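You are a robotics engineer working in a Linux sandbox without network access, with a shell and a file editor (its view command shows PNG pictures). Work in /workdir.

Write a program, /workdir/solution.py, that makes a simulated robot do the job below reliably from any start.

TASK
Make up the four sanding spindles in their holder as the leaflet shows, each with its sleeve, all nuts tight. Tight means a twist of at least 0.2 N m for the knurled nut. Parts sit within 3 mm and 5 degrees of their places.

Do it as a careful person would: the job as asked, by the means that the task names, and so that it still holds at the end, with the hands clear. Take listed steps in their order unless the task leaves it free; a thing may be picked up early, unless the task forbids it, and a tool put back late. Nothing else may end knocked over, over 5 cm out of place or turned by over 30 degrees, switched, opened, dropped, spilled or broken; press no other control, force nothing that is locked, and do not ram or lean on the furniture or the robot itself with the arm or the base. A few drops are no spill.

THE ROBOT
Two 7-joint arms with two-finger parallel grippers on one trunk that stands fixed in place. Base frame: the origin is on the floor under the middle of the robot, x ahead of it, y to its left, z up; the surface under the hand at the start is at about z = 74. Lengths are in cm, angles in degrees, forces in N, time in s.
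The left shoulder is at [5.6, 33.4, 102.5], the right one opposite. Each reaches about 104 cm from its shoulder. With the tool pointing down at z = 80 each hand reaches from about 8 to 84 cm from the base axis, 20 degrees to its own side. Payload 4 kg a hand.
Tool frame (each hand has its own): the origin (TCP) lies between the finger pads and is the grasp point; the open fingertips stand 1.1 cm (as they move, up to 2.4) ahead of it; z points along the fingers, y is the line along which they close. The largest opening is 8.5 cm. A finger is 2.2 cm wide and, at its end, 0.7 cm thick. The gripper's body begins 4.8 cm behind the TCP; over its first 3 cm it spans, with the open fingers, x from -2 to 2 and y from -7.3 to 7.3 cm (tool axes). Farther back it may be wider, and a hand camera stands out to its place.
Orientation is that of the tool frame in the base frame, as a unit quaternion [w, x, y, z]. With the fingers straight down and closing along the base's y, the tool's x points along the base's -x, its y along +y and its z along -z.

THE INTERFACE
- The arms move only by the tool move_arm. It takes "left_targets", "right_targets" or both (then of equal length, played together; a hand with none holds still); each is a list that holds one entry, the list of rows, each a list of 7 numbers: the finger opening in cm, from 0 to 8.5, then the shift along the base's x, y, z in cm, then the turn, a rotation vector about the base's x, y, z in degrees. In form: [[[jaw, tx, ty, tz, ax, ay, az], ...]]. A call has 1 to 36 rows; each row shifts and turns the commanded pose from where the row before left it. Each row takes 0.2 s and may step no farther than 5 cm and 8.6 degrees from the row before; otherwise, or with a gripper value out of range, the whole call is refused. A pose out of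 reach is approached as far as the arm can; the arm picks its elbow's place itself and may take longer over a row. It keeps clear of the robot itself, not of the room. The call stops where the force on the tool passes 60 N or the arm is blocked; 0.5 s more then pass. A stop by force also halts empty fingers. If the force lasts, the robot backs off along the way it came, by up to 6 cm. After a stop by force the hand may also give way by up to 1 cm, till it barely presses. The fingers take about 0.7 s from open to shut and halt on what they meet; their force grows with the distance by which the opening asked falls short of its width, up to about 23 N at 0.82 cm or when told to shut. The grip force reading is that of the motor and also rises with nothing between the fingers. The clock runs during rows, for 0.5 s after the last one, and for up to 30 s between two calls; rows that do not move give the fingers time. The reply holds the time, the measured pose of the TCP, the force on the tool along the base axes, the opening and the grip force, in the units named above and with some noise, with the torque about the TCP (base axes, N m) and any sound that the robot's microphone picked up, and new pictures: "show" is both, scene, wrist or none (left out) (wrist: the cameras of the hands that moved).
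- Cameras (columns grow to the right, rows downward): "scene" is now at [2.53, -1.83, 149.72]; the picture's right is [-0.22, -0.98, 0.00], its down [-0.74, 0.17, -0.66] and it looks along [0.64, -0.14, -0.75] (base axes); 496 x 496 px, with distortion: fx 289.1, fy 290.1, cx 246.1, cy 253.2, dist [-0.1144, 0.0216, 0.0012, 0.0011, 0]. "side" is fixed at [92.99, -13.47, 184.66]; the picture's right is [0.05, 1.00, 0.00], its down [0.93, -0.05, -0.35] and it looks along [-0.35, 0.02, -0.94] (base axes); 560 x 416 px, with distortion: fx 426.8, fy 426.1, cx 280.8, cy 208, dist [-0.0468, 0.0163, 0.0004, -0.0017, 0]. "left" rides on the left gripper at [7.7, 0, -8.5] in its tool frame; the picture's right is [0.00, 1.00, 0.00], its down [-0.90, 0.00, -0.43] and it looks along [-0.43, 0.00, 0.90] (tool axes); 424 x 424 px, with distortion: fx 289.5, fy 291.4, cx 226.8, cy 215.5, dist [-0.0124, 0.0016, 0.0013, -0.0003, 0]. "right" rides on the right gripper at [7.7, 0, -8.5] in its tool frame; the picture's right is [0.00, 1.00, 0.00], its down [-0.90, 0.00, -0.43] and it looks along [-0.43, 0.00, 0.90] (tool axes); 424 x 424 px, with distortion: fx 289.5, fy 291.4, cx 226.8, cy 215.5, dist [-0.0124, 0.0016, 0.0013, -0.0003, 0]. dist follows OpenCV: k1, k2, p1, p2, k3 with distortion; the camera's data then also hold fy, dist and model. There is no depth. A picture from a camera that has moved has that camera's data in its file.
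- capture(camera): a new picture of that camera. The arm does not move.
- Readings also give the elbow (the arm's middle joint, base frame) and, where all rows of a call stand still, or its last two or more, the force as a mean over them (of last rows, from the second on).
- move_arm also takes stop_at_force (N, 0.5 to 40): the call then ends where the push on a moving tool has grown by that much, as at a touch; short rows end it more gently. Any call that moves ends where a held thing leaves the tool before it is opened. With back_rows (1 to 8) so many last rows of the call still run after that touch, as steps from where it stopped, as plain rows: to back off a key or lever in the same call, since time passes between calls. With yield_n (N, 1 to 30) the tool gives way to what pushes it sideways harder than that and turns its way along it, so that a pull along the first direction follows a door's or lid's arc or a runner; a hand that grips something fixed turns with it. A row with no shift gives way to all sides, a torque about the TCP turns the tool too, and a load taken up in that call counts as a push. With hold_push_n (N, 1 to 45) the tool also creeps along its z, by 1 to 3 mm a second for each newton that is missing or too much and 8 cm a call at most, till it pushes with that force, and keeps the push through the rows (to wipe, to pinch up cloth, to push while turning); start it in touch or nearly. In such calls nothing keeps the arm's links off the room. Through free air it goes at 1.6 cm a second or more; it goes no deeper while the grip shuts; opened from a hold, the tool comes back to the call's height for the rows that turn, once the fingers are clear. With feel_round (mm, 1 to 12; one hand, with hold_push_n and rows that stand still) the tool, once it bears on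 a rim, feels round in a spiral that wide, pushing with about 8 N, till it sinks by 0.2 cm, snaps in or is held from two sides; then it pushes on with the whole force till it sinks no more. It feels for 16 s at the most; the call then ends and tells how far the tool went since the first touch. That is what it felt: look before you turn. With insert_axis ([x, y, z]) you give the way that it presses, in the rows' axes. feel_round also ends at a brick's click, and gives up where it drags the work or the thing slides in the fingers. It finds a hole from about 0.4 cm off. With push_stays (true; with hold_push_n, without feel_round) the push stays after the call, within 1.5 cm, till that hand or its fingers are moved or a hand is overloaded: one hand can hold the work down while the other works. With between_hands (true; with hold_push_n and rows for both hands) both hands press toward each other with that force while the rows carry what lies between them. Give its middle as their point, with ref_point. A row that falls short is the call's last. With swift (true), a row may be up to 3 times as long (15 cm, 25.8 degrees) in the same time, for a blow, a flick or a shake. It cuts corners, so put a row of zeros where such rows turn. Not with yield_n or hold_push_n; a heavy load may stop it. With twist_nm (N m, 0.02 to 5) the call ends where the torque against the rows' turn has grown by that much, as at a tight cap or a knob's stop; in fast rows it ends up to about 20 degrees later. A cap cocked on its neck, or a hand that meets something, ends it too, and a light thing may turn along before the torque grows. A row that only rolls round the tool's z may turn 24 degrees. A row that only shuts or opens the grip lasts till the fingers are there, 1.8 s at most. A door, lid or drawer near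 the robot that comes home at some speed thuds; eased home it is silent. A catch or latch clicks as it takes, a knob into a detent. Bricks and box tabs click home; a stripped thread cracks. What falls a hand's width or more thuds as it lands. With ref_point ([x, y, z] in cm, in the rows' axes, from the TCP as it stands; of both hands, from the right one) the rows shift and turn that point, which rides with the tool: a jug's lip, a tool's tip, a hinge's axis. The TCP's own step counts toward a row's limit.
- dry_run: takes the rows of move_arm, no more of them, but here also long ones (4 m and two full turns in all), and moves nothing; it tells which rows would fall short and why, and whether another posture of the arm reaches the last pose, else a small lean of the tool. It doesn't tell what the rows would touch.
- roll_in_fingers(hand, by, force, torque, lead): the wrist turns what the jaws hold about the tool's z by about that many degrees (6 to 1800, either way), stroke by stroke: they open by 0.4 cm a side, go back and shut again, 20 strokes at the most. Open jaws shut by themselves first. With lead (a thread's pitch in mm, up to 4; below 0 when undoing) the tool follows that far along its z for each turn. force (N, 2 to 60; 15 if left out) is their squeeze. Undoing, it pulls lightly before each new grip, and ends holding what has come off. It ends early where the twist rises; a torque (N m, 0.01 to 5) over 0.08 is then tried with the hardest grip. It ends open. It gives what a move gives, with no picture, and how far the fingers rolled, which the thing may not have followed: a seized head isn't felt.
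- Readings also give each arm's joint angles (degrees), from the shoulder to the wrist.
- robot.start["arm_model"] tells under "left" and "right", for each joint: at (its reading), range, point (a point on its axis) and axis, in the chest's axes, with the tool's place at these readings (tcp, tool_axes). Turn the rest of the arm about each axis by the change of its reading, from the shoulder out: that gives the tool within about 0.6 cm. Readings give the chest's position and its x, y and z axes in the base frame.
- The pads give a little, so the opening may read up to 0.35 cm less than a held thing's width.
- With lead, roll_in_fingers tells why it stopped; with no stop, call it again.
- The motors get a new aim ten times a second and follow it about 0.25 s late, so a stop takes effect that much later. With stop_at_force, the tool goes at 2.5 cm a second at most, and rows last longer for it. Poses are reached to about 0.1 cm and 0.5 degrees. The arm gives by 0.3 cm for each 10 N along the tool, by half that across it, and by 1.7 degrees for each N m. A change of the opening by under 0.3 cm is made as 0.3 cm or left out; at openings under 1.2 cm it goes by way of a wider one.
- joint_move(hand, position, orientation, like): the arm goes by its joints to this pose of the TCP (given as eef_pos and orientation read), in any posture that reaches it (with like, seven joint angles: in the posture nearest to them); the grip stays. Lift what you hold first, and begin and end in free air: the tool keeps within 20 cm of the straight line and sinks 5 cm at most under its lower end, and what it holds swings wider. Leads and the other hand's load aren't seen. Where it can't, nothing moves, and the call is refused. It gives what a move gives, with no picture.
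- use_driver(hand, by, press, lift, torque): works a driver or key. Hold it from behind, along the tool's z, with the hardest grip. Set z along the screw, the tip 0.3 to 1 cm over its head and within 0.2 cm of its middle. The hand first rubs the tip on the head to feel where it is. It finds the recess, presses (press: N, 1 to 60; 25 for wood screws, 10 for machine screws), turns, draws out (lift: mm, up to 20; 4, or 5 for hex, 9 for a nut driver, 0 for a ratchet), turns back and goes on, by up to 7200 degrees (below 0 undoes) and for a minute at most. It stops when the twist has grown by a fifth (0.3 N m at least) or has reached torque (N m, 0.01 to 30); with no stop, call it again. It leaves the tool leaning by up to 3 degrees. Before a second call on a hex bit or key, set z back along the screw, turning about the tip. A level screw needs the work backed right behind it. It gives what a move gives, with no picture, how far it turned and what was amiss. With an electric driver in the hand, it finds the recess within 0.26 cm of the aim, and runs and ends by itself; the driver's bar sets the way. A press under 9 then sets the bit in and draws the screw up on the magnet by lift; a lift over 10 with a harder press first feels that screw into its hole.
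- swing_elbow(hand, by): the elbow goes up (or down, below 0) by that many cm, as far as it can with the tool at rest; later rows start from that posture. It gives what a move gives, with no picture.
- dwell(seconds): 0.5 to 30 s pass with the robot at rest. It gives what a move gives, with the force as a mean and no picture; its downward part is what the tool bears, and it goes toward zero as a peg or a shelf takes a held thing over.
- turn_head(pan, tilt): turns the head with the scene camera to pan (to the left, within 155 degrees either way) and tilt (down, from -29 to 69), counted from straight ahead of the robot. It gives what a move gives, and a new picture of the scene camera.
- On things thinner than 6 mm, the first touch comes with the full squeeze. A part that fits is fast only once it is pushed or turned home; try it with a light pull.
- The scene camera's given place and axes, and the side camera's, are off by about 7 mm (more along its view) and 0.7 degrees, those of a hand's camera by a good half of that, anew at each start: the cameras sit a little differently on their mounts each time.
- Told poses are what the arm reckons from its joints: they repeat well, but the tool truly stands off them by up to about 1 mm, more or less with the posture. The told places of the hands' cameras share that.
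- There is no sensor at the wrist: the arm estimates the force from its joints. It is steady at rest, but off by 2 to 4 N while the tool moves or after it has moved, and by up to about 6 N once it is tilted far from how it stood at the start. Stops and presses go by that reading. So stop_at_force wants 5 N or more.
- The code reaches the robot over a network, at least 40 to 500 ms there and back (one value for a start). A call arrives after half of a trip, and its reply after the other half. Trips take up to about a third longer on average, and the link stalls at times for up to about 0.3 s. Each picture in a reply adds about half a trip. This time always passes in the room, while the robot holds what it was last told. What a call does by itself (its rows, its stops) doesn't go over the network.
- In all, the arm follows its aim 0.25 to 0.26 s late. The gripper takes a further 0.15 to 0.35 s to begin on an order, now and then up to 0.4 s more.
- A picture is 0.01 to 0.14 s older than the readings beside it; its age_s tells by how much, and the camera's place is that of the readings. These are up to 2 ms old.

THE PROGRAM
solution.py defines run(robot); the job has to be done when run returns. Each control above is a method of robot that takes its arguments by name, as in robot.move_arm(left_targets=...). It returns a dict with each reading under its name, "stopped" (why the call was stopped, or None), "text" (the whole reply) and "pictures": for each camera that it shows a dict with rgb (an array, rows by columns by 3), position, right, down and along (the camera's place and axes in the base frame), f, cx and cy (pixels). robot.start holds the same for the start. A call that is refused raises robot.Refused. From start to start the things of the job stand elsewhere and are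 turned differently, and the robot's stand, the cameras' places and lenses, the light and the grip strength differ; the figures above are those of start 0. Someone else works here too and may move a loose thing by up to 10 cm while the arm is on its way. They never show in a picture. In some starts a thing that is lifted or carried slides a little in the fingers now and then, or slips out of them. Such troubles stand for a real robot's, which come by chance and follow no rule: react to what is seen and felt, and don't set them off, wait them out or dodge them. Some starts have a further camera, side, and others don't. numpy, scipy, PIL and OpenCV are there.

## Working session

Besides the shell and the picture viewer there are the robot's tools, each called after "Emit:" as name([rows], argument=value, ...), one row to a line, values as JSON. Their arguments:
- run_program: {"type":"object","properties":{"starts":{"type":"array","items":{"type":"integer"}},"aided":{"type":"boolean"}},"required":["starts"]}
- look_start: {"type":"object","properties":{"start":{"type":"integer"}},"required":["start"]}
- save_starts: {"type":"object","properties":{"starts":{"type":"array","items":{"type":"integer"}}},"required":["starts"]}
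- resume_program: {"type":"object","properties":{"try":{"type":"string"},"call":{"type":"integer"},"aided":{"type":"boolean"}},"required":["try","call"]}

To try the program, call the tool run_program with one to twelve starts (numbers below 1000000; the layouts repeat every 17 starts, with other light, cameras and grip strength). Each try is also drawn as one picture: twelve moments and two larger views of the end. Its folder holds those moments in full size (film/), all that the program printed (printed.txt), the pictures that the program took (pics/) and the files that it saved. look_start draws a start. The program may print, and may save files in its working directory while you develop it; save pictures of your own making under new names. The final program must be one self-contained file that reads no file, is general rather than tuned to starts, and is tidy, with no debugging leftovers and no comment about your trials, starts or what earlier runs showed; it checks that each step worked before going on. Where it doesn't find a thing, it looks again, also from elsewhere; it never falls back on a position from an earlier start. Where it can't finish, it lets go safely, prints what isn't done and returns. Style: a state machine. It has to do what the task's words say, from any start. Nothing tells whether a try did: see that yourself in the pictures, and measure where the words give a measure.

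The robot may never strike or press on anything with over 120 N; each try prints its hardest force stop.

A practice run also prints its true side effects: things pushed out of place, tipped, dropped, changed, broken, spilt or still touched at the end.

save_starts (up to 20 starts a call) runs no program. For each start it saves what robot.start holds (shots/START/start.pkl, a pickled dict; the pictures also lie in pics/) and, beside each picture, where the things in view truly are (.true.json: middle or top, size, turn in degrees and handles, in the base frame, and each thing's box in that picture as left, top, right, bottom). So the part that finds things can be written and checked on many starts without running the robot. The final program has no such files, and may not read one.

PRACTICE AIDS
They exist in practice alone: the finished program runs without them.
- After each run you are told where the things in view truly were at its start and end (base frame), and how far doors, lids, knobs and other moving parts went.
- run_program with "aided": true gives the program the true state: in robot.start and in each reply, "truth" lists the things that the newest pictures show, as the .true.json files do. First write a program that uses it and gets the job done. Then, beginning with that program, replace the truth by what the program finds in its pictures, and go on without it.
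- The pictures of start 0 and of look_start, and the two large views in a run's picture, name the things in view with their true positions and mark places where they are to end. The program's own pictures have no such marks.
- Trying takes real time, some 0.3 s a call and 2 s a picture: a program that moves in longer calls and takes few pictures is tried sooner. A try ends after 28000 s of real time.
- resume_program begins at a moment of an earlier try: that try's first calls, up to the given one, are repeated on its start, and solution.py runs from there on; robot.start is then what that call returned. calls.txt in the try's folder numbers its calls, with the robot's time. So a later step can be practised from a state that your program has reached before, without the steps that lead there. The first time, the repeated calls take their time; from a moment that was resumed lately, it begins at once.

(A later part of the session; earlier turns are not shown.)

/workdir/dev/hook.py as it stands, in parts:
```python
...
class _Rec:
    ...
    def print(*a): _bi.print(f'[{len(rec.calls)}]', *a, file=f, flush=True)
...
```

View /workdir/dev/ma.png

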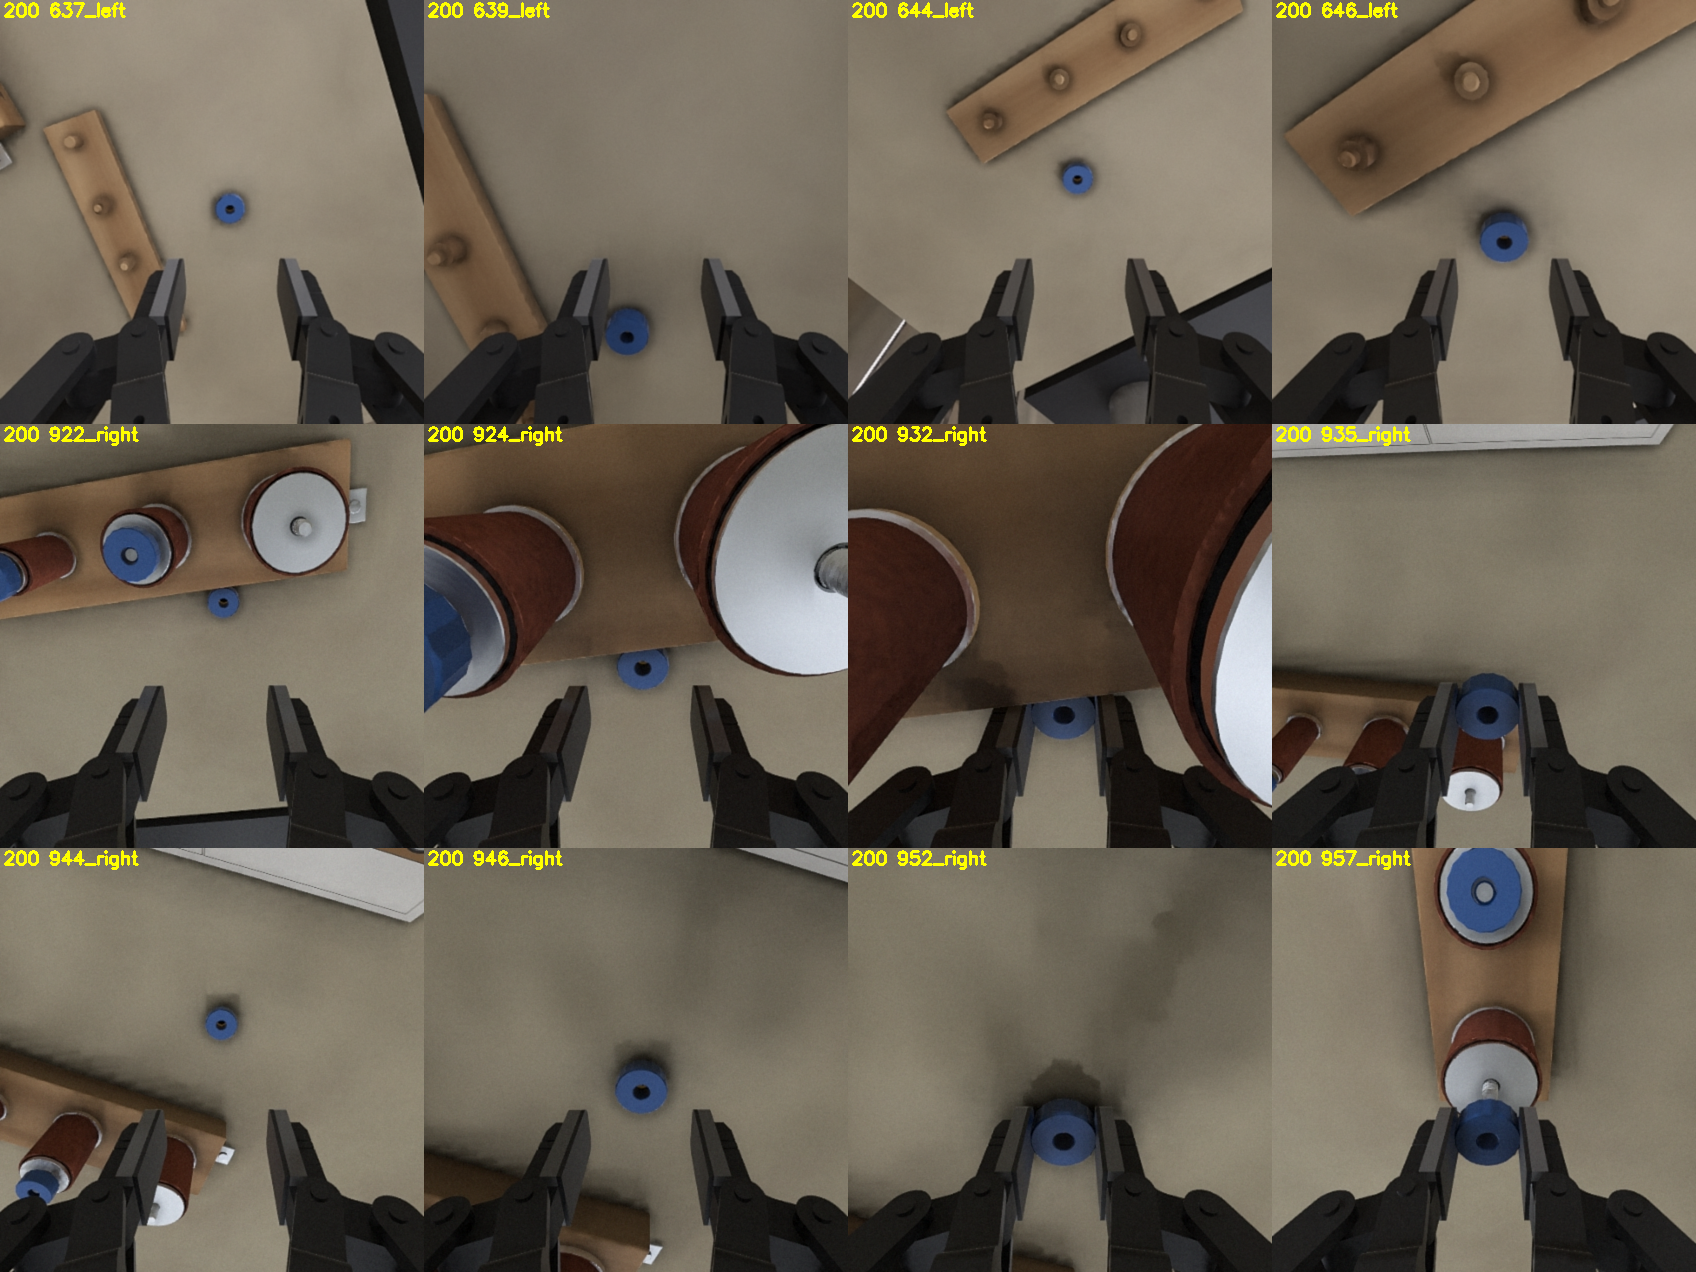

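View /workdir/dev/mb.png

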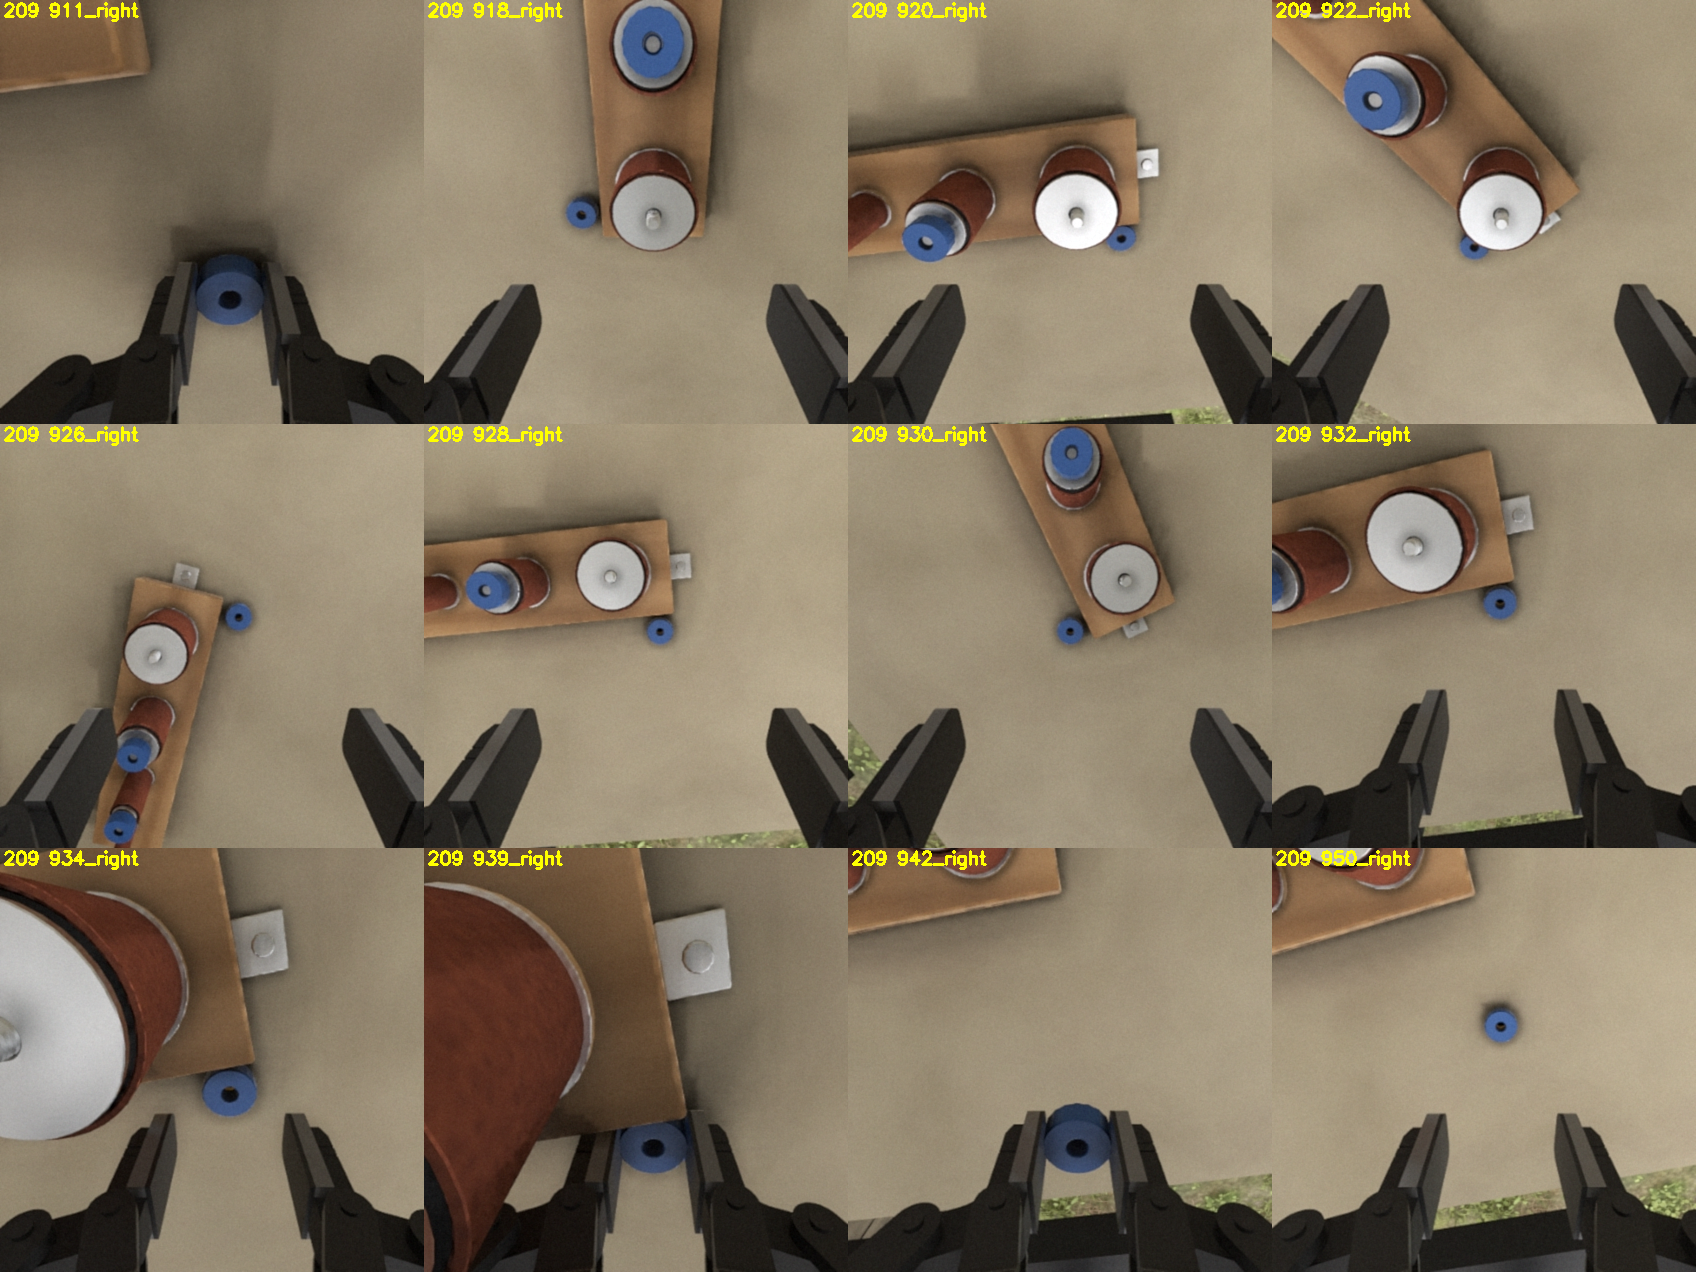

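Emit:
run_program(starts=[212,213,214,215,216,217,218,219,220,221,222,223], aided=false)

```text
start 212: the program ran to its end; ended at 1953 s after 892 calls; force stops 0; side effects: none; picture: runs/033_start212/film.png
truly, at the start (base frame, cm): thin sanding sleeve middle [56.1, -1.5, 76.5], turned 122.0 degrees; small sanding sleeve middle [76.5, -60.1, 76.5], turned 130.0 degrees; small rubber drum middle [73.7, -21.3, 76.5], turned 14.0 degrees; small washer middle [74.5, 9.4, 76.3], turned -98.0 degrees; medium sanding sleeve middle [38.1, -53.8, 76.5], turned 33.0 degrees; medium rubber drum middle [62.2, -48.0, 76.5], turned -38.0 degrees; medium washer middle [73.8, 3.6, 76.3], turned -98.0 degrees; large sanding sleeve middle [72.7, -35.1, 76.5], turned 81.0 degrees; large rubber drum middle [67.5, -72.2, 76.5], turned 89.0 degrees; large washer middle [75.4, 15.6, 76.3], turned -98.0 degrees; knurled nut middle [47.4, -21.9, 74.7], turned -107.0 degrees; knurled nut middle [43.7, -13.2, 74.7], turned -39.0 degrees; knurled nut middle [57.4, 20.1, 74.7], turned -83.0 degrees; knurled nut middle [52.5, -11.9, 74.7], turned -91.0 degrees
truly, at the end (base frame, cm): thin sanding sleeve middle [62.8, -11.9, 79.7], turned 163.0 degrees; small sanding sleeve middle [62.8, -19.0, 79.7], turned -139.0 degrees; small rubber drum middle [62.8, -19.0, 79.7], turned 76.0 degrees; small washer middle [62.8, -18.9, 82.3], turned 10.0 degrees; medium sanding sleeve middle [62.8, -27.0, 79.7], turned 140.0 degrees; medium rubber drum middle [62.8, -27.0, 79.7], turned 50.0 degrees; medium washer middle [62.8, -26.9, 82.3], turned -48.0 degrees; large sanding sleeve middle [62.9, -35.8, 79.7], turned 158.0 degrees; large rubber drum middle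 [62.9, -35.8, 79.7], turned 180.0 degrees; large washer middle [62.8, -35.7, 82.3], turned -46.0 degrees; knurled nut middle [62.8, -12.0, 83.0], turned -48.0 degrees; knurled nut middle [62.8, -27.0, 83.2], turned -20.0 degrees; knurled nut middle [62.8, -35.8, 83.2], turned -76.0 degrees; knurled nut middle [62.8, -19.0, 83.2], turned -70.0 degrees
small washer on the small spindle: the part is not as it was seen
small washer on the small spindle: the part is not as it was seen
All four spindles are made up; twists felt at the nuts: 0.35, 0.34, 0.36, 0.41 N m.

start 213: the program ran to its end; ended at 1960 s after 881 calls; force stops 0; side effects: none; picture: runs/033_start213/film.png
truly, at the start (base frame, cm): thin sanding sleeve middle [76.2, 0.6, 76.5], turned 128.0 degrees; small sanding sleeve middle [36.9, -67.8, 76.5], turned 74.0 degrees; small rubber drum middle [67.1, -48.3, 76.5], turned 144.0 degrees; small washer middle [57.4, 7.8, 76.3], turned -112.0 degrees; medium sanding sleeve middle [75.4, -63.6, 76.5], turned 162.0 degrees; medium rubber drum middle [51.9, -57.9, 76.5], turned -42.0 degrees; medium washer middle [55.3, 2.4, 76.3], turned -112.0 degrees; large sanding sleeve middle [50.8, -41.6, 76.5], turned 9.0 degrees; large rubber drum middle [42.3, -23.6, 76.5], turned 60.0 degrees; large washer middle [59.8, 13.7, 76.3], turned -112.0 degrees; knurled nut middle [72.0, 13.7, 74.7], turned 110.0 degrees; knurled nut middle [43.5, -2.7, 74.7], turned -115.0 degrees; knurled nut middle [65.9, -17.8, 74.7], turned 4.0 degrees; knurled nut middle [39.0, 11.7, 74.7], turned 111.0 degrees; washer stand middle [56.6, 5.8, 75.4], turned -112.0 degrees
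truly, at the end (base frame, cm): thin sanding sleeve middle [57.8, -17.0, 79.7], turned 141.0 degrees; small sanding sleeve middle [57.8, -24.0, 79.7], turned -165.0 degrees; small rubber drum middle [57.8, -24.0, 79.7], turned -132.0 degrees; small washer middle [57.8, -24.0, 82.3], turned -80.0 degrees; medium sanding sleeve middle [57.8, -32.0, 79.7], turned -103.0 degrees; medium rubber drum middle [57.8, -32.0, 79.7], turned 60.0 degrees; medium washer middle [57.8, -31.9, 82.3], turned -77.0 degrees; large sanding sleeve middle [57.8, -40.8, 79.7], turned 79.0 degrees; large rubber drum middle [57.8, -40.8, 79.7], turned 121.0 degrees; large washer middle [57.8, -40.8, 82.3], turned -71.0 degrees; knurled nut middle [57.8, -40.8, 83.2], turned 119.0 degrees; knurled nut middle [57.8, -24.0, 83.2], turned -105.0 degrees; knurled nut middle [57.8, -17.0, 83.0], turned 71.0 degrees; knurled nut middle [57.8, -32.0, 83.2], turned 130.0 degrees; washer stand middle [56.6, 5.8, 75.4], turned -112.0 degrees
large sleeve on the large spindle: the part does not sit in the fingers as it should
All four spindles are made up; twists felt at the nuts: 0.30, 0.35, 0.29, 0.32 N m.

start 214: the program ran to its end; ended at 2186 s after 979 calls; force stops 0; side effects: none; picture: runs/033_start214/film.png
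truly, at the start (base frame, cm): thin sanding sleeve middle [78.5, 15.3, 76.5], turned 126.0 degrees; small sanding sleeve middle [52.4, -62.0, 76.5], turned 27.0 degrees; small rubber drum middle [76.7, -36.0, 76.5], turned -44.0 degrees; small washer middle [67.1, 14.1, 76.3], turned -95.0 degrees; medium sanding sleeve middle [71.8, -50.8, 76.5], turned 3.0 degrees; medium rubber drum middle [69.2, -37.8, 76.5], turned 123.0 degrees; medium washer middle [66.6, 8.4, 76.3], turned -95.0 degrees; large sanding sleeve middle [58.7, -52.2, 76.5], turned -68.0 degrees; large rubber drum middle [57.4, -78.1, 76.5], turned 39.0 degrees; large washer middle [67.7, 20.4, 76.3], turned -95.0 degrees; knurled nut middle [56.9, -0.7, 74.7], turned 90.0 degrees; knurled nut middle [46.1, -6.9, 74.7], turned 136.0 degrees; knurled nut middle [48.5, -12.8, 74.7], turned -94.0 degrees; knurled nut middle [75.2, -2.6, 74.7], turned -168.0 degrees; washer stand middle [66.9, 11.9, 75.4], turned -95.0 degrees
truly, at the end (base frame, cm): thin sanding sleeve middle [62.8, -12.0, 79.7], turned 156.0 degrees; small sanding sleeve middle [62.8, -18.9, 79.7], turned 134.0 degrees; small rubber drum middle [62.8, -19.0, 79.7], turned 22.0 degrees; small washer middle [62.8, -18.9, 82.3], turned -42.0 degrees; medium sanding sleeve middle [62.8, -27.0, 79.7], turned 94.0 degrees; medium rubber drum middle [62.8, -27.0, 79.7], turned -148.0 degrees; medium washer middle [62.8, -26.9, 82.3], turned -50.0 degrees; large sanding sleeve middle [62.8, -35.7, 79.7], turned 27.0 degrees; large rubber drum middle [62.8, -35.8, 79.7], turned 141.0 degrees; large washer middle [62.9, -35.7, 82.3], turned -64.0 degrees; knurled nut middle [62.8, -27.0, 83.2], turned 94.0 degrees; knurled nut middle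 [62.8, -12.0, 83.0], turned 158.0 degrees; knurled nut middle [62.8, -19.0, 83.2], turned -82.0 degrees; knurled nut middle [62.8, -35.8, 83.2], turned -170.0 degrees; washer stand middle [66.9, 11.9, 75.4], turned -95.0 degrees
large drum on the large spindle: the part is not as it was seen
thin sleeve on the thin spindle: the left hand stopped: stopped in row 7 (left hand): the held thing left the tool; the commanded pose is now the measured one
nut on the large spindle: the right hand stopped: stopped in row 9 (right hand): the held thing left the tool; the commanded pose is now the measured one
All four spindles are made up; twists felt at the nuts: 0.55, 0.44, 0.51, 0.48 N m.

start 215: the program ran to its end; ended at 1911 s after 843 calls; force stops 0; side effects: none; picture: runs/033_start215/film.png
truly, at the start (base frame, cm): thin sanding sleeve middle [48.6, 25.0, 76.5], turned 68.0 degrees; small sanding sleeve middle [47.8, -60.8, 76.5], turned 136.0 degrees; small rubber drum middle [50.2, -22.7, 76.5], turned 90.0 degrees; small washer middle [63.8, 13.0, 76.3], turned -114.0 degrees; medium sanding sleeve middle [73.3, -32.5, 76.5], turned 70.0 degrees; medium rubber drum middle [41.4, -57.9, 76.5], turned -97.0 degrees; medium washer middle [61.4, 7.7, 76.3], turned -114.0 degrees; large sanding sleeve middle [75.8, -45.9, 76.5], turned 71.0 degrees; large rubber drum middle [54.6, -52.8, 76.5], turned -2.0 degrees; large washer middle [66.4, 18.7, 76.3], turned -114.0 degrees; knurled nut middle [52.5, -29.3, 74.7], turned 19.0 degrees; knurled nut middle [43.6, -26.1, 74.7], turned 16.0 degrees; knurled nut middle [44.7, -3.7, 74.7], turned -128.0 degrees; knurled nut middle [39.5, 10.0, 74.7], turned -14.0 degrees; washer stand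 middle [62.9, 11.0, 75.4], turned -114.0 degrees
truly, at the end (base frame, cm): thin sanding sleeve middle [62.8, -12.0, 79.7], turned 94.0 degrees; small sanding sleeve middle [62.8, -19.0, 79.7], turned -116.0 degrees; small rubber drum middle [62.8, -19.0, 79.7], turned 149.0 degrees; small washer middle [62.8, -18.9, 82.3], turned -46.0 degrees; medium sanding sleeve middle [62.8, -27.0, 79.7], turned 114.0 degrees; medium rubber drum middle [62.8, -27.0, 79.7], turned 10.0 degrees; medium washer middle [62.8, -27.0, 82.3], turned -77.0 degrees; large sanding sleeve middle [62.8, -35.8, 79.7], turned 141.0 degrees; large rubber drum middle [62.8, -35.8, 79.7], turned 95.0 degrees; large washer middle [62.8, -35.7, 82.3], turned -62.0 degrees; knurled nut middle [62.8, -27.0, 83.2], turned 33.0 degrees; knurled nut middle [62.8, -12.0, 82.9], turned -28.0 degrees; knurled nut middle [62.8, -19.0, 83.2], turned -115.0 degrees; knurled nut middle [62.8, -35.8, 83.2], turned 18.0 degrees; washer stand middle [62.9, 10.9, 75.4], turned -114.0 degrees
All four spindles are made up; twists felt at the nuts: 0.32, 0.27, 0.32, 0.29 N m.

start 216: the program ran to its end; ended at 1995 s after 899 calls; force stops 0; side effects: none; picture: runs/033_start216/film.png
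truly, at the start (base frame, cm): thin sanding sleeve middle [73.1, 1.4, 76.5], turned -75.0 degrees; small sanding sleeve middle [57.5, -75.0, 76.5], turned -177.0 degrees; small rubber drum middle [69.8, -65.2, 76.5], turned -78.0 degrees; small washer middle [66.0, 10.4, 76.3], turned -89.0 degrees; medium sanding sleeve middle [72.7, -44.6, 76.5], turned 94.0 degrees; medium rubber drum middle [48.6, -46.5, 76.5], turned 134.0 degrees; medium washer middle [66.1, 4.6, 76.3], turned -89.0 degrees; large sanding sleeve middle [73.2, -24.9, 76.5], turned -177.0 degrees; large rubber drum middle [58.3, -58.6, 76.5], turned 97.0 degrees; large washer middle [65.9, 16.7, 76.3], turned -89.0 degrees; knurled nut middle [60.4, 8.2, 74.7], turned -179.0 degrees; knurled nut middle [74.2, -5.7, 74.7], turned 97.0 degrees; knurled nut middle [38.8, -9.7, 74.7], turned -172.0 degrees; knurled nut middle [52.2, -13.8, 74.7], turned -101.0 degrees; washer stand middle [66.0, 8.2, 75.4], turned -89.0 degrees
truly, at the end (base frame, cm): thin sanding sleeve middle [62.8, -17.0, 79.7], turned -19.0 degrees; small sanding sleeve middle [62.8, -23.9, 79.7], turned -63.0 degrees; small rubber drum middle [62.8, -24.0, 79.7], turned 15.0 degrees; small washer middle [62.8, -23.9, 82.3], turned -42.0 degrees; medium sanding sleeve middle [62.8, -32.0, 79.7], turned 175.0 degrees; medium rubber drum middle [62.8, -32.0, 79.7], turned -135.0 degrees; medium washer middle [62.8, -31.9, 82.3], turned -42.0 degrees; large sanding sleeve middle [62.9, -40.8, 79.7], turned -50.0 degrees; large rubber drum middle [62.8, -40.8, 79.7], turned -163.0 degrees; large washer middle [62.8, -40.7, 82.3], turned -46.0 degrees; knurled nut middle [62.8, -32.0, 83.2], turned -126.0 degrees; knurled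 nut middle [62.8, -40.8, 83.2], turned 120.0 degrees; knurled nut middle [62.8, -17.0, 82.9], turned 161.0 degrees; knurled nut middle [62.8, -24.0, 83.2], turned -73.0 degrees; washer stand middle [66.0, 8.2, 75.4], turned -89.0 degrees
large washer on the large spindle: the right hand stopped: stopped in row 5 (right hand): the held thing left the tool; the commanded pose is now the measured one
All four spindles are made up; twists felt at the nuts: 0.37, 0.35, 0.31, 0.26 N m.

start 217: the program ran to its end; ended at 2222 s after 968 calls; force stops 0; side effects: none; picture: runs/033_start217/film.png
truly, at the start (base frame, cm): thin sanding sleeve middle [62.0, -11.2, 76.5], turned 58.0 degrees; small sanding sleeve middle [30.2, -22.8, 76.5], turned -160.0 degrees; small rubber drum middle [70.6, -36.5, 76.5], turned 91.0 degrees; small washer middle [46.0, 17.4, 76.3], turned -97.0 degrees; medium sanding sleeve middle [57.8, -49.5, 76.5], turned -10.0 degrees; medium rubber drum middle [42.8, -47.0, 76.5], turned 3.0 degrees; medium washer middle [45.3, 11.7, 76.3], turned -97.0 degrees; large sanding sleeve middle [67.3, -28.8, 76.5], turned 138.0 degrees; large rubber drum middle [59.0, -66.2, 76.5], turned 104.0 degrees; large washer middle [46.7, 23.7, 76.3], turned -97.0 degrees; knurled nut middle [63.2, 12.7, 74.7], turned -112.0 degrees; knurled nut middle [46.9, -20.7, 74.7], turned 43.0 degrees; knurled nut middle [35.0, 16.8, 74.7], turned 89.0 degrees; knurled nut middle [66.5, 34.1, 74.7], turned 158.0 degrees; washer stand middle [45.8, 15.2, 75.4], turned -97.0 degrees
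truly, at the end (base frame, cm): thin sanding sleeve middle [52.8, -2.0, 79.7], turned 112.0 degrees; small sanding sleeve middle [52.8, -9.0, 79.7], turned -93.0 degrees; small rubber drum middle [52.8, -9.0, 79.7], turned 170.0 degrees; small washer middle [52.8, -9.0, 82.3], turned -70.0 degrees; medium sanding sleeve middle [52.8, -17.0, 79.7], turned 82.0 degrees; medium rubber drum middle [52.8, -17.0, 79.7], turned 99.0 degrees; medium washer middle [52.8, -16.9, 82.3], turned -66.0 degrees; large sanding sleeve middle [52.8, -25.7, 79.7], turned -151.0 degrees; large rubber drum middle [52.8, -25.8, 79.7], turned -151.0 degrees; large washer middle [52.8, -25.8, 82.3], turned -80.0 degrees; knurled nut middle [52.8, -2.0, 83.0], turned -137.0 degrees; knurled nut middle [52.8, -17.0, 83.2], turned 71.0 degrees; knurled nut middle [52.8, -9.0, 83.2], turned 177.0 degrees; knurled nut middle [52.8, -25.8, 83.2], turned 100.0 degrees; washer stand middle [45.8, 15.2, 75.4], turned -97.0 degrees
nut on the medium spindle: the part does not sit in the fingers as it should
All four spindles are made up; twists felt at the nuts: 0.55, 0.60, 0.55, 0.62 N m.

start 218: the program ran to its end; ended at 1839 s after 868 calls; force stops 0; side effects: none; picture: runs/033_start218/film.png
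truly, at the start (base frame, cm): thin sanding sleeve middle [66.4, -9.8, 76.5], turned -59.0 degrees; small sanding sleeve middle [59.9, -42.0, 76.5], turned -17.0 degrees; small rubber drum middle [84.5, -45.3, 76.5], turned -117.0 degrees; small washer middle [65.0, 14.8, 76.3], turned -97.0 degrees; medium sanding sleeve middle [69.3, -28.3, 76.5], turned 151.0 degrees; medium rubber drum middle [48.0, -44.7, 76.5], turned 154.0 degrees; medium washer middle [64.4, 9.0, 76.3], turned -97.0 degrees; large sanding sleeve middle [45.6, -33.7, 76.5], turned 114.0 degrees; large rubber drum middle [34.5, -44.0, 76.5], turned -155.0 degrees; large washer middle [65.8, 21.0, 76.3], turned -97.0 degrees; knurled nut middle [45.1, -20.7, 74.7], turned 121.0 degrees; knurled nut middle [71.1, -18.6, 74.7], turned -114.0 degrees; knurled nut middle [50.1, -5.9, 74.7], turned -96.0 degrees; knurled nut middle [44.9, 19.2, 74.7], turned -107.0 degrees; washer stand middle [64.8, 12.6, 75.4], turned -97.0 degrees; leaflet middle [85.3, -10.5, 87.3], turned -92.0 degrees
truly, at the end (base frame, cm): thin sanding sleeve middle [57.8, -7.0, 79.7], turned -7.0 degrees; small sanding sleeve middle [57.8, -13.9, 79.7], turned 67.0 degrees; small rubber drum middle [57.8, -13.9, 79.7], turned -42.0 degrees; small washer middle [57.8, -13.9, 82.3], turned -57.0 degrees; medium sanding sleeve middle [57.9, -21.9, 79.7], turned -169.0 degrees; medium rubber drum middle [57.8, -22.0, 79.7], turned -117.0 degrees; medium washer middle [57.9, -21.9, 82.3], turned -69.0 degrees; large sanding sleeve middle [57.8, -30.8, 79.7], turned -170.0 degrees; large rubber drum middle [57.8, -30.8, 79.7], turned -146.0 degrees; large washer middle [57.8, -30.7, 82.3], turned -78.0 degrees; knurled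 nut middle [57.8, -7.0, 82.9], turned 64.0 degrees; knurled nut middle [57.8, -14.0, 83.2], turned 148.0 degrees; knurled nut middle [57.8, -22.0, 83.2], turned 156.0 degrees; knurled nut middle [57.8, -30.8, 83.2], turned -109.0 degrees; washer stand middle [64.7, 12.6, 75.4], turned -97.0 degrees
All four spindles are made up; twists felt at the nuts: 0.43, 0.37, 0.38, 0.40 N m.

start 219: the program ran to its end; ended at 2084 s after 960 calls; force stops 0; side effects: none; picture: runs/033_start219/film.png
truly, at the start (base frame, cm): thin sanding sleeve middle [54.1, 34.3, 76.5], turned -118.0 degrees; small sanding sleeve middle [37.1, -23.8, 76.5], turned -9.0 degrees; small rubber drum middle [44.1, -5.2, 76.5], turned 130.0 degrees; small washer middle [73.2, 28.0, 76.3], turned -120.0 degrees; medium sanding sleeve middle [69.6, -24.2, 76.5], turned -171.0 degrees; medium rubber drum middle [52.4, -28.6, 76.5], turned -30.0 degrees; medium washer middle [70.3, 23.0, 76.3], turned -120.0 degrees; large sanding sleeve middle [73.5, -58.1, 76.5], turned -60.0 degrees; large rubber drum middle [49.4, -43.8, 76.5], turned 89.0 degrees; large washer middle [76.3, 33.5, 76.3], turned -120.0 degrees; knurled nut middle [47.3, 0.5, 74.7], turned 80.0 degrees; knurled nut middle [50.1, 22.3, 74.7], turned 115.0 degrees; knurled nut middle [58.6, 29.8, 74.7], turned -114.0 degrees; knurled nut middle [34.0, -3.7, 74.7], turned 76.0 degrees; washer stand middle [72.1, 26.1, 75.4], turned -120.0 degrees
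truly, at the end (base frame, cm): thin sanding sleeve middle [57.8, 3.0, 79.7], turned -171.0 degrees; small sanding sleeve middle [57.8, -4.0, 79.7], turned 49.0 degrees; small rubber drum middle [57.8, -4.0, 79.7], turned 164.0 degrees; small washer middle [57.8, -3.9, 82.3], turned -141.0 degrees; medium sanding sleeve middle [57.8, -12.0, 79.7], turned -103.0 degrees; medium rubber drum middle [57.8, -12.0, 79.7], turned 48.0 degrees; medium washer middle [57.8, -11.9, 82.3], turned -121.0 degrees; large sanding sleeve middle [57.7, -20.9, 79.7], turned 20.0 degrees; large rubber drum middle [57.8, -20.8, 79.7], turned 176.0 degrees; large washer middle [57.8, -20.7, 82.3], turned -135.0 degrees; knurled nut middle [57.8, -4.0, 83.2], turned 75.0 degrees; knurled nut middle [57.8, -12.0, 83.2], turned 101.0 degrees; knurled nut middle [57.8, -20.8, 83.2], turned -135.0 degrees; knurled nut middle [57.8, 3.0, 82.9], turned -29.0 degrees; washer stand middle [72.1, 26.1, 75.4], turned -120.0 degrees
medium drum on the medium spindle: the part is not as it was seen
All four spindles are made up; twists felt at the nuts: 0.49, 0.49, 0.47, 0.52 N m.

start 220: the program ran to its end; ended at 2035 s after 881 calls; force stops 0; side effects: none; picture: runs/033_start220/film.png
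truly, at the start (base frame, cm): thin sanding sleeve middle [60.0, 15.5, 76.5], turned 20.0 degrees; small sanding sleeve middle [70.2, -53.4, 76.5], turned -5.0 degrees; small rubber drum middle [46.1, -66.5, 76.5], turned 170.0 degrees; small washer middle [71.2, 13.6, 76.3], turned -81.0 degrees; medium sanding sleeve middle [79.1, -49.6, 76.5], turned 86.0 degrees; medium rubber drum middle [59.5, -51.4, 76.5], turned -95.0 degrees; medium washer middle [72.1, 7.9, 76.3], turned -81.0 degrees; large sanding sleeve middle [70.3, -42.0, 76.5], turned -18.0 degrees; large rubber drum middle [46.4, -34.1, 76.5], turned 82.0 degrees; large washer middle [70.2, 19.8, 76.3], turned -81.0 degrees; knurled nut middle [51.1, -0.7, 74.7], turned 63.0 degrees; knurled nut middle [56.3, -12.4, 74.7], turned -157.0 degrees; knurled nut middle [51.8, -23.5, 74.7], turned 159.0 degrees; knurled nut middle [73.4, -4.6, 74.7], turned -117.0 degrees
truly, at the end (base frame, cm): thin sanding sleeve middle [62.8, -12.0, 79.7], turned 54.0 degrees; small sanding sleeve middle [62.9, -19.0, 79.7], turned 87.0 degrees; small rubber drum middle [62.8, -19.0, 79.7], turned -76.0 degrees; small washer middle [62.8, -18.9, 82.3], turned -52.0 degrees; medium sanding sleeve middle [62.8, -26.9, 79.7], turned 148.0 degrees; medium rubber drum middle [62.8, -27.0, 79.7], turned -4.0 degrees; medium washer middle [62.8, -26.9, 82.3], turned -36.0 degrees; large sanding sleeve middle [62.8, -35.8, 79.7], turned 94.0 degrees; large rubber drum middle [62.8, -35.8, 79.7], turned 158.0 degrees; large washer middle [62.9, -35.8, 82.3], turned -53.0 degrees; knurled nut middle [62.8, -12.0, 83.0], turned 94.0 degrees; knurled nut middle [62.8, -27.0, 83.2], turned 73.0 degrees; knurled nut middle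 [62.8, -19.0, 83.2], turned 151.0 degrees; knurled nut middle [62.8, -35.8, 83.2], turned -133.0 degrees
All four spindles are made up; twists felt at the nuts: 0.55, 0.56, 0.47, 0.45 N m.

start 221: the program ran to its end; ended at 1925 s after 873 calls; force stops 0; side effects: none; picture: runs/033_start221/film.png
truly, at the start (base frame, cm): thin sanding sleeve middle [52.8, -11.8, 76.5], turned 155.0 degrees; small sanding sleeve middle [63.2, -38.7, 76.5], turned -38.0 degrees; small rubber drum middle [55.6, -63.7, 76.5], turned -25.0 degrees; small washer middle [64.1, 24.6, 76.3], turned -92.0 degrees; medium sanding sleeve middle [73.1, -28.2, 76.5], turned 171.0 degrees; medium rubber drum middle [68.9, -62.1, 76.5], turned -44.0 degrees; medium washer middle [63.9, 18.8, 76.3], turned -92.0 degrees; large sanding sleeve middle [48.2, -26.0, 76.5], turned -55.0 degrees; large rubber drum middle [73.1, -36.4, 76.5], turned -57.0 degrees; large washer middle [64.3, 30.9, 76.3], turned -92.0 degrees; knurled nut middle [72.0, -20.8, 74.7], turned -12.0 degrees; knurled nut middle [78.3, 15.3, 74.7], turned 112.0 degrees; knurled nut middle [52.6, 29.6, 74.7], turned 155.0 degrees; knurled nut middle [44.9, 3.3, 74.7], turned 26.0 degrees; washer stand middle [64.0, 22.4, 75.4], turned -92.0 degrees
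truly, at the end (base frame, cm): thin sanding sleeve middle [62.8, -2.0, 79.7], turned -162.0 degrees; small sanding sleeve middle [62.8, -9.0, 79.7], turned 43.0 degrees; small rubber drum middle [62.8, -9.0, 79.7], turned 78.0 degrees; small washer middle [62.8, -8.9, 82.3], turned -49.0 degrees; medium sanding sleeve middle [62.8, -16.9, 79.7], turned -120.0 degrees; medium rubber drum middle [62.8, -17.0, 79.7], turned 55.0 degrees; medium washer middle [62.8, -16.9, 82.3], turned -61.0 degrees; large sanding sleeve middle [62.9, -25.7, 79.7], turned 10.0 degrees; large rubber drum middle [62.8, -25.8, 79.7], turned 11.0 degrees; large washer middle [62.8, -25.7, 82.3], turned -58.0 degrees; knurled nut middle [62.8, -9.0, 83.2], turned 179.0 degrees; knurled nut middle [62.8, -25.8, 83.2], turned 108.0 degrees; knurled nut middle [62.8, -17.0, 83.2], turned 154.0 degrees; knurled nut middle [62.8, -2.0, 82.9], turned -52.0 degrees; washer stand middle [64.0, 22.4, 75.4], turned -92.0 degrees
All four spindles are made up; twists felt at the nuts: 0.28, 0.29, 0.34, 0.24 N m.

start 222: the program ran to its end; ended at 2353 s after 1053 calls; force stops 0; side effects: none; picture: runs/033_start222/film.png
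truly, at the start (base frame, cm): thin sanding sleeve middle [53.6, 11.1, 76.5], turned -68.0 degrees; small sanding sleeve middle [76.4, -41.5, 76.5], turned 86.0 degrees; small rubber drum middle [69.5, -45.4, 76.5], turned -106.0 degrees; small washer middle [70.1, 16.4, 76.3], turned -98.0 degrees; medium sanding sleeve middle [56.9, -25.4, 76.5], turned 158.0 degrees; medium rubber drum middle [78.2, -29.9, 76.5], turned 169.0 degrees; medium washer middle [69.3, 10.7, 76.3], turned -98.0 degrees; large sanding sleeve middle [67.3, -56.5, 76.5], turned 113.0 degrees; large rubber drum middle [84.3, -65.7, 76.5], turned -112.0 degrees; large washer middle [71.0, 22.7, 76.3], turned -98.0 degrees; knurled nut middle [76.1, -6.4, 74.7], turned 69.0 degrees; knurled nut middle [74.6, -23.6, 74.7], turned 52.0 degrees; knurled nut middle [46.9, 5.5, 74.7], turned 125.0 degrees; knurled nut middle [86.1, 9.2, 74.7], turned -105.0 degrees; washer stand middle [69.8, 14.3, 75.4], turned -98.0 degrees
truly, at the end (base frame, cm): thin sanding sleeve middle [67.8, -7.0, 79.7], turned -50.0 degrees; small sanding sleeve middle [67.8, -14.0, 79.7], turned 163.0 degrees; small rubber drum middle [67.8, -14.0, 79.7], turned -20.0 degrees; small washer middle [67.8, -14.0, 82.3], turned -42.0 degrees; medium sanding sleeve middle [67.8, -22.0, 79.7], turned -136.0 degrees; medium rubber drum middle [67.8, -22.0, 79.7], turned -126.0 degrees; medium washer middle [67.8, -21.9, 82.3], turned -57.0 degrees; large sanding sleeve middle [67.8, -30.8, 79.7], turned -151.0 degrees; large rubber drum middle [67.8, -30.8, 79.7], turned 58.0 degrees; large washer middle [67.8, -30.7, 82.3], turned -67.0 degrees; knurled nut middle [67.8, -30.8, 83.2], turned -45.0 degrees; knurled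 nut middle [67.8, -7.0, 82.9], turned 16.0 degrees; knurled nut middle [67.8, -14.0, 83.2], turned 129.0 degrees; knurled nut middle [67.8, -22.0, 83.2], turned -130.0 degrees; washer stand middle [69.8, 14.3, 75.4], turned -98.0 degrees
thin sleeve on the thin spindle: the left hand stopped: stopped in row 5 (left hand): the held thing left the tool; the commanded pose is now the measured one
nut on the medium spindle: the part is not as it was seen
nut on the large spindle: the right hand stopped: stopped in row 10 (right hand): the held thing left the tool; the commanded pose is now the measured one
All four spindles are made up; twists felt at the nuts: 0.51, 0.57, 0.57, 0.56 N m.

start 223: the program ran to its end; ended at 2257 s after 927 calls; force stops 0; side effects: none; picture: runs/033_start223/film.png
truly, at the start (base frame, cm): thin sanding sleeve middle [63.1, 16.5, 76.5], turned 164.0 degrees; small sanding sleeve middle [72.0, -60.8, 76.5], turned 137.0 degrees; small rubber drum middle [61.3, -55.8, 76.5], turned -83.0 degrees; small washer middle [52.4, 21.2, 76.3], turned -98.0 degrees; medium sanding sleeve middle [34.2, -28.5, 76.5], turned 112.0 degrees; medium rubber drum middle [50.4, -61.0, 76.5], turned 3.0 degrees; medium washer middle [51.6, 15.5, 76.3], turned -98.0 degrees; large sanding sleeve middle [44.5, -19.9, 76.5], turned -70.0 degrees; large rubber drum middle [57.3, -40.5, 76.5], turned 19.0 degrees; large washer middle [53.3, 27.4, 76.3], turned -98.0 degrees; knurled nut middle [32.2, -7.1, 74.7], turned -83.0 degrees; knurled nut middle [59.2, -0.2, 74.7], turned 133.0 degrees; knurled nut middle [64.6, -1.2, 74.7], turned 114.0 degrees; knurled nut middle [33.0, 12.8, 74.7], turned 24.0 degrees; washer stand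 middle [52.1, 19.0, 75.4], turned -98.0 degrees
truly, at the end (base frame, cm): thin sanding sleeve middle [52.8, -7.0, 79.7], turned -179.0 degrees; small sanding sleeve middle [52.8, -14.0, 79.7], turned -130.0 degrees; small rubber drum middle [52.8, -14.0, 79.7], turned 6.0 degrees; small washer middle [52.8, -13.9, 82.3], turned -62.0 degrees; medium sanding sleeve middle [52.8, -22.0, 79.7], turned -177.0 degrees; medium rubber drum middle [52.8, -22.0, 79.7], turned 108.0 degrees; medium washer middle [52.8, -21.9, 82.3], turned -71.0 degrees; large sanding sleeve middle [52.9, -30.8, 79.7], turned 7.0 degrees; large rubber drum middle [52.8, -30.8, 79.7], turned 142.0 degrees; large washer middle [52.8, -30.7, 82.3], turned -82.0 degrees; knurled nut middle [52.8, -7.0, 83.0], turned -70.0 degrees; knurled nut middle [52.8, -22.0, 83.2], turned 143.0 degrees; knurled nut middle [52.8, -14.0, 83.2], turned 138.0 degrees; knurled nut middle [52.8, -30.8, 83.2], turned 35.0 degrees; washer stand middle [52.1, 19.0, 75.4], turned -98.0 degrees
medium drum on the medium spindle: the part is not as it was seen
All four spindles are made up; twists felt at the nuts: 0.39, 0.37, 0.38, 0.43 N m.
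```

```bash
cd /workdir; python3 - <<'E'
import cv2,glob,numpy as np
def pics(s): return sorted(glob.glob(f'runs/033_start{s}/pics/*.png'),key=lambda x:int(x.split('/')[-1].split('_')[0]))
def sheet(files,out,cols=6,size=270):
    ims=[]
    for f in files:
        im=cv2.resize(cv2.imread(f),(size,size),interpolation=cv2.INTER_AREA); cv2.putText(im,f.split('start')[1].replace('/pics/',' ')[:-4],(3,14),0,0.5,(0,255,255),1); ims.append(im)
    while len(ims)%cols: ims.append(ims[0]*0)
    cv2.imwrite(out,np.vstack([np.hstack(ims[k:k+cols]) for k in range(0,len(ims),cols)]))
sheet([pics(s)[-1] for s in range(212,224)],'dev/mend.png',4,340)
for s in (212,213,217): print(s,[ (i,p.split('/')[-1][:-4]) for i,p in enumerate(pics(s))][48:])
E
for r in runs/032_start* runs/033_start*; do cmp $r/solution.py solution.py; done; cat runs/03[23]_start*/printed.txt | sed -E 's/^[^:]*: //; s/the (left|right) hand stopped.*held thing left.*/SLIP/; s/All four.*/DONE/' | sort | uniq -c; grep -l "held thing left" runs/03[23]_start*/printed.txt | wc -l; grep -h "All four" runs/03[23]_start*/printed.txt | grep -oE "0\.[0-9]+" | sort -n | sed -n '1p;$p'
```

```text
212 [(48, '249_right'), (49, '251_right'), (50, '260_right'), (51, '265_right'), (52, '273_right'), (53, '276_right'), (54, '278_right'), (55, '282_right'), (56, '287_right'), (57, '299_right'), (58, '301_right'), (59, '303_right'), (60, '308_right'), (61, '312_right'), (62, '324_right'), (63, '330_left'), (64, '332_left'), (65, '339_left'), (66, '343_left'), (67, '355_right'), (68, '357_right'), (69, '361_right'), (70, '368_left'), (71, '371_left'), (72, '374_left'), (73, '380_right'), (74, '382_right'), (75, '389_right'), (76, '394_right'), (77, '401_right'), (78, '407_left'), (79, '409_left'), (80, '413_left'), (81, '419_left'),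 (82, '430_right'), (83, '432_right'), (84, '440_right'), (85, '445_right'), (86, '455_right'), (87, '461_left'), (88, '463_left'), (89, '469_left'), (90, '474_left'), (91, '486_right'), (92, '488_right'), (93, '495_right'), (94, '500_right'), (95, '507_right'), (96, '509_right'), (97, '511_right'), (98, '518_right'), (99, '522_right'), (100, '613_right'), (101, '615_right'), (102, '617_right'), (103, '626_right'), (104, '631_right'), (105, '719_right'), (106, '721_right'), (107, '723_right'), (108, '728_right'), (109, '733_right'), (110, '827_right'), (111, '831_left'), (112, '833_left'), (113, '838_left'), (114, '843_left'), (115, '854_right'), (116, '856_right'), (117, '864_right'), (118, '869_right'), (119, '957_right')]
213 [(48, '243_right'), (49, '249_right'), (50, '256_right'), (51, '265_right'), (52, '269_right'), (53, '271_right'), (54, '279_right'), (55, '282_right'), (56, '290_right'), (57, '292_right'), (58, '301_right'), (59, '306_right'), (60, '316_right'), (61, '318_right'), (62, '320_right'), (63, '328_right'), (64, '331_right'), (65, '340_right'), (66, '342_right'), (67, '348_right'), (68, '353_right'), (69, '360_right'), (70, '363_right'), (71, '365_right'), (72, '374_right'), (73, '378_right'), (74, '391_right'), (75, '393_right'), (76, '395_right'), (77, '400_right'), (78, '404_right'), (79, '416_right'), (80, '420_left'), (81, '422_left'), (82, '428_left'), (83, '434_left'), (84, '445_right'), (85, '447_right'), (86, '455_right'), (87, '460_right'), (88, '468_right'), (89, '470_right'), (90, '472_right'), (91, '481_right'), (92, '485_right'), (93, '575_right'), (94, '578_right'), (95, '580_right'), (96, '588_right'), (97, '593_right'), (98, '686_right'), (99, '690_left'), (100, '692_left'), (101, '696_left'), (102, '700_left'), (103, '712_right'), (104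, '714_right'), (105, '721_right'), (106, '726_right'), (107, '811_right'), (108, '815_left'), (109, '817_left'), (110, '822_left'), (111, '827_left'), (112, '838_right'), (113, '840_right'), (114, '846_right'), (115, '851_right'), (116, '945_right')]
217 [(48, '265_right'), (49, '269_right'), (50, '285_right'), (51, '288_right'), (52, '290_right'), (53, '295_right'), (54, '299_right'), (55, '310_right'), (56, '313_right'), (57, '315_right'), (58, '322_right'), (59, '326_right'), (60, '337_right'), (61, '340_left'), (62, '342_left'), (63, '349_left'), (64, '354_left'), (65, '368_right'), (66, '370_right'), (67, '377_right'), (68, '381_right'), (69, '395_right'), (70, '399_left'), (71, '401_left'), (72, '405_left'), (73, '410_left'), (74, '421_right'), (75, '423_right'), (76, '431_right'), (77, '436_right'), (78, '443_right'), (79, '448_left'), (80, '450_left'), (81, '457_left'), (82, '461_left'), (83, '473_right'), (84, '475_right'), (85, '482_right'), (86, '487_right'), (87, '498_right'), (88, '502_left'), (89, '504_left'), (90, '512_left'), (91, '516_left'), (92, '530_right'), (93, '532_right'), (94, '539_right'), (95, '544_right'), (96, '632_right'), (97, '638_left'), (98, '640_left'), (99, '648_left'), (100, '653_left'), (101, '665_right'), (102, '667_right'), (103, '672_right'), (104, '677_right'), (105, '768_right'), (106, '770_right'), (107, '772_right'), (108, '774_right'), (109, '780_right'), (110, '783_right'), (111, '791_right'), (112, '793_right'), (113, '802_right'), (114, '807_right'), (115, '900_right'), (116, '907_left'), (117, '909_left'), (118, '918_left'), (119, '923_left'), (120, '934_right'), (121, '936_right'), (122, '944_right'), (123, '949_right'), (124, '1037_right')]
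      1 0.28, 0.29, 0.34, 0.24 N m.
      1 0.30, 0.35, 0.29, 0.32 N m.
      1 0.32, 0.27, 0.32, 0.29 N m.
      1 0.35, 0.34, 0.36, 0.41 N m.
      1 0.37, 0.35, 0.31, 0.26 N m.
      1 0.39, 0.37, 0.38, 0.43 N m.
      1 0.40, 0.35, 0.30, 0.35 N m.
      1 0.43, 0.37, 0.38, 0.40 N m.
      1 0.43, 0.44, 0.38, 0.43 N m.
      1 0.44, 0.41, 0.36, 0.34 N m.
      1 0.48, 0.33, 0.40, 0.38 N m.
      1 0.48, 0.47, 0.47, 0.55 N m.
      1 0.49, 0.45, 0.49, 0.48 N m.
      1 0.49, 0.49, 0.47, 0.52 N m.
      1 0.51, 0.57, 0.57, 0.56 N m.
      1 0.53, 0.40, 0.35, 0.38 N m.
      1 0.54, 0.50, 0.48, 0.51 N m.
      1 0.54, 0.56, 0.47, 0.50 N m.
      1 0.55, 0.44, 0.51, 0.48 N m.
      1 0.55, 0.56, 0.47, 0.45 N m.
      1 0.55, 0.60, 0.55, 0.62 N m.
      1 0.60, 0.49, 0.51, 0.51 N m.
      1 0.64, 0.65, 0.70, 0.61 N m.
      1 0.67, 0.56, 0.64, 0.55 N m.
     15 SLIP
      4 the part does not sit in the fingers as it should
     12 the part is not as it was seen
7
0.24
0.70
```

```bash
cd /workdir; python3 - <<'E'
import cv2,glob,numpy as np
def sheet(files,out,cols=6,size=270):
    ims=[]
    for f in files:
        im=cv2.resize(cv2.imread(f),(size,size),interpolation=cv2.INTER_AREA); cv2.putText(im,f.split('start')[1].replace('/pics/',' ')[:-4],(3,14),0,0.5,(0,255,255),1); ims.append(im)
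    while len(ims)%cols: ims.append(ims[0]*0)
    cv2.imwrite(out,np.vstack([np.hstack(ims[k:k+cols]) for k in range(0,len(ims),cols)]))
f=lambda s,n:[f'runs/033_start{s}/pics/{x}.png' for x in n.split()]
sheet(f(212,'330_left 332_left 339_left 343_left 355_right 357_right 361_right 368_left 371_left 374_left 380_right 382_right')+f(213,'318_right 320_right 328_right 331_right 340_right 348_right')+f(217,'772_right 774_right 780_right 783_right 791_right 802_right'),'dev/ma.png')
E
```

```text
(no output)
```

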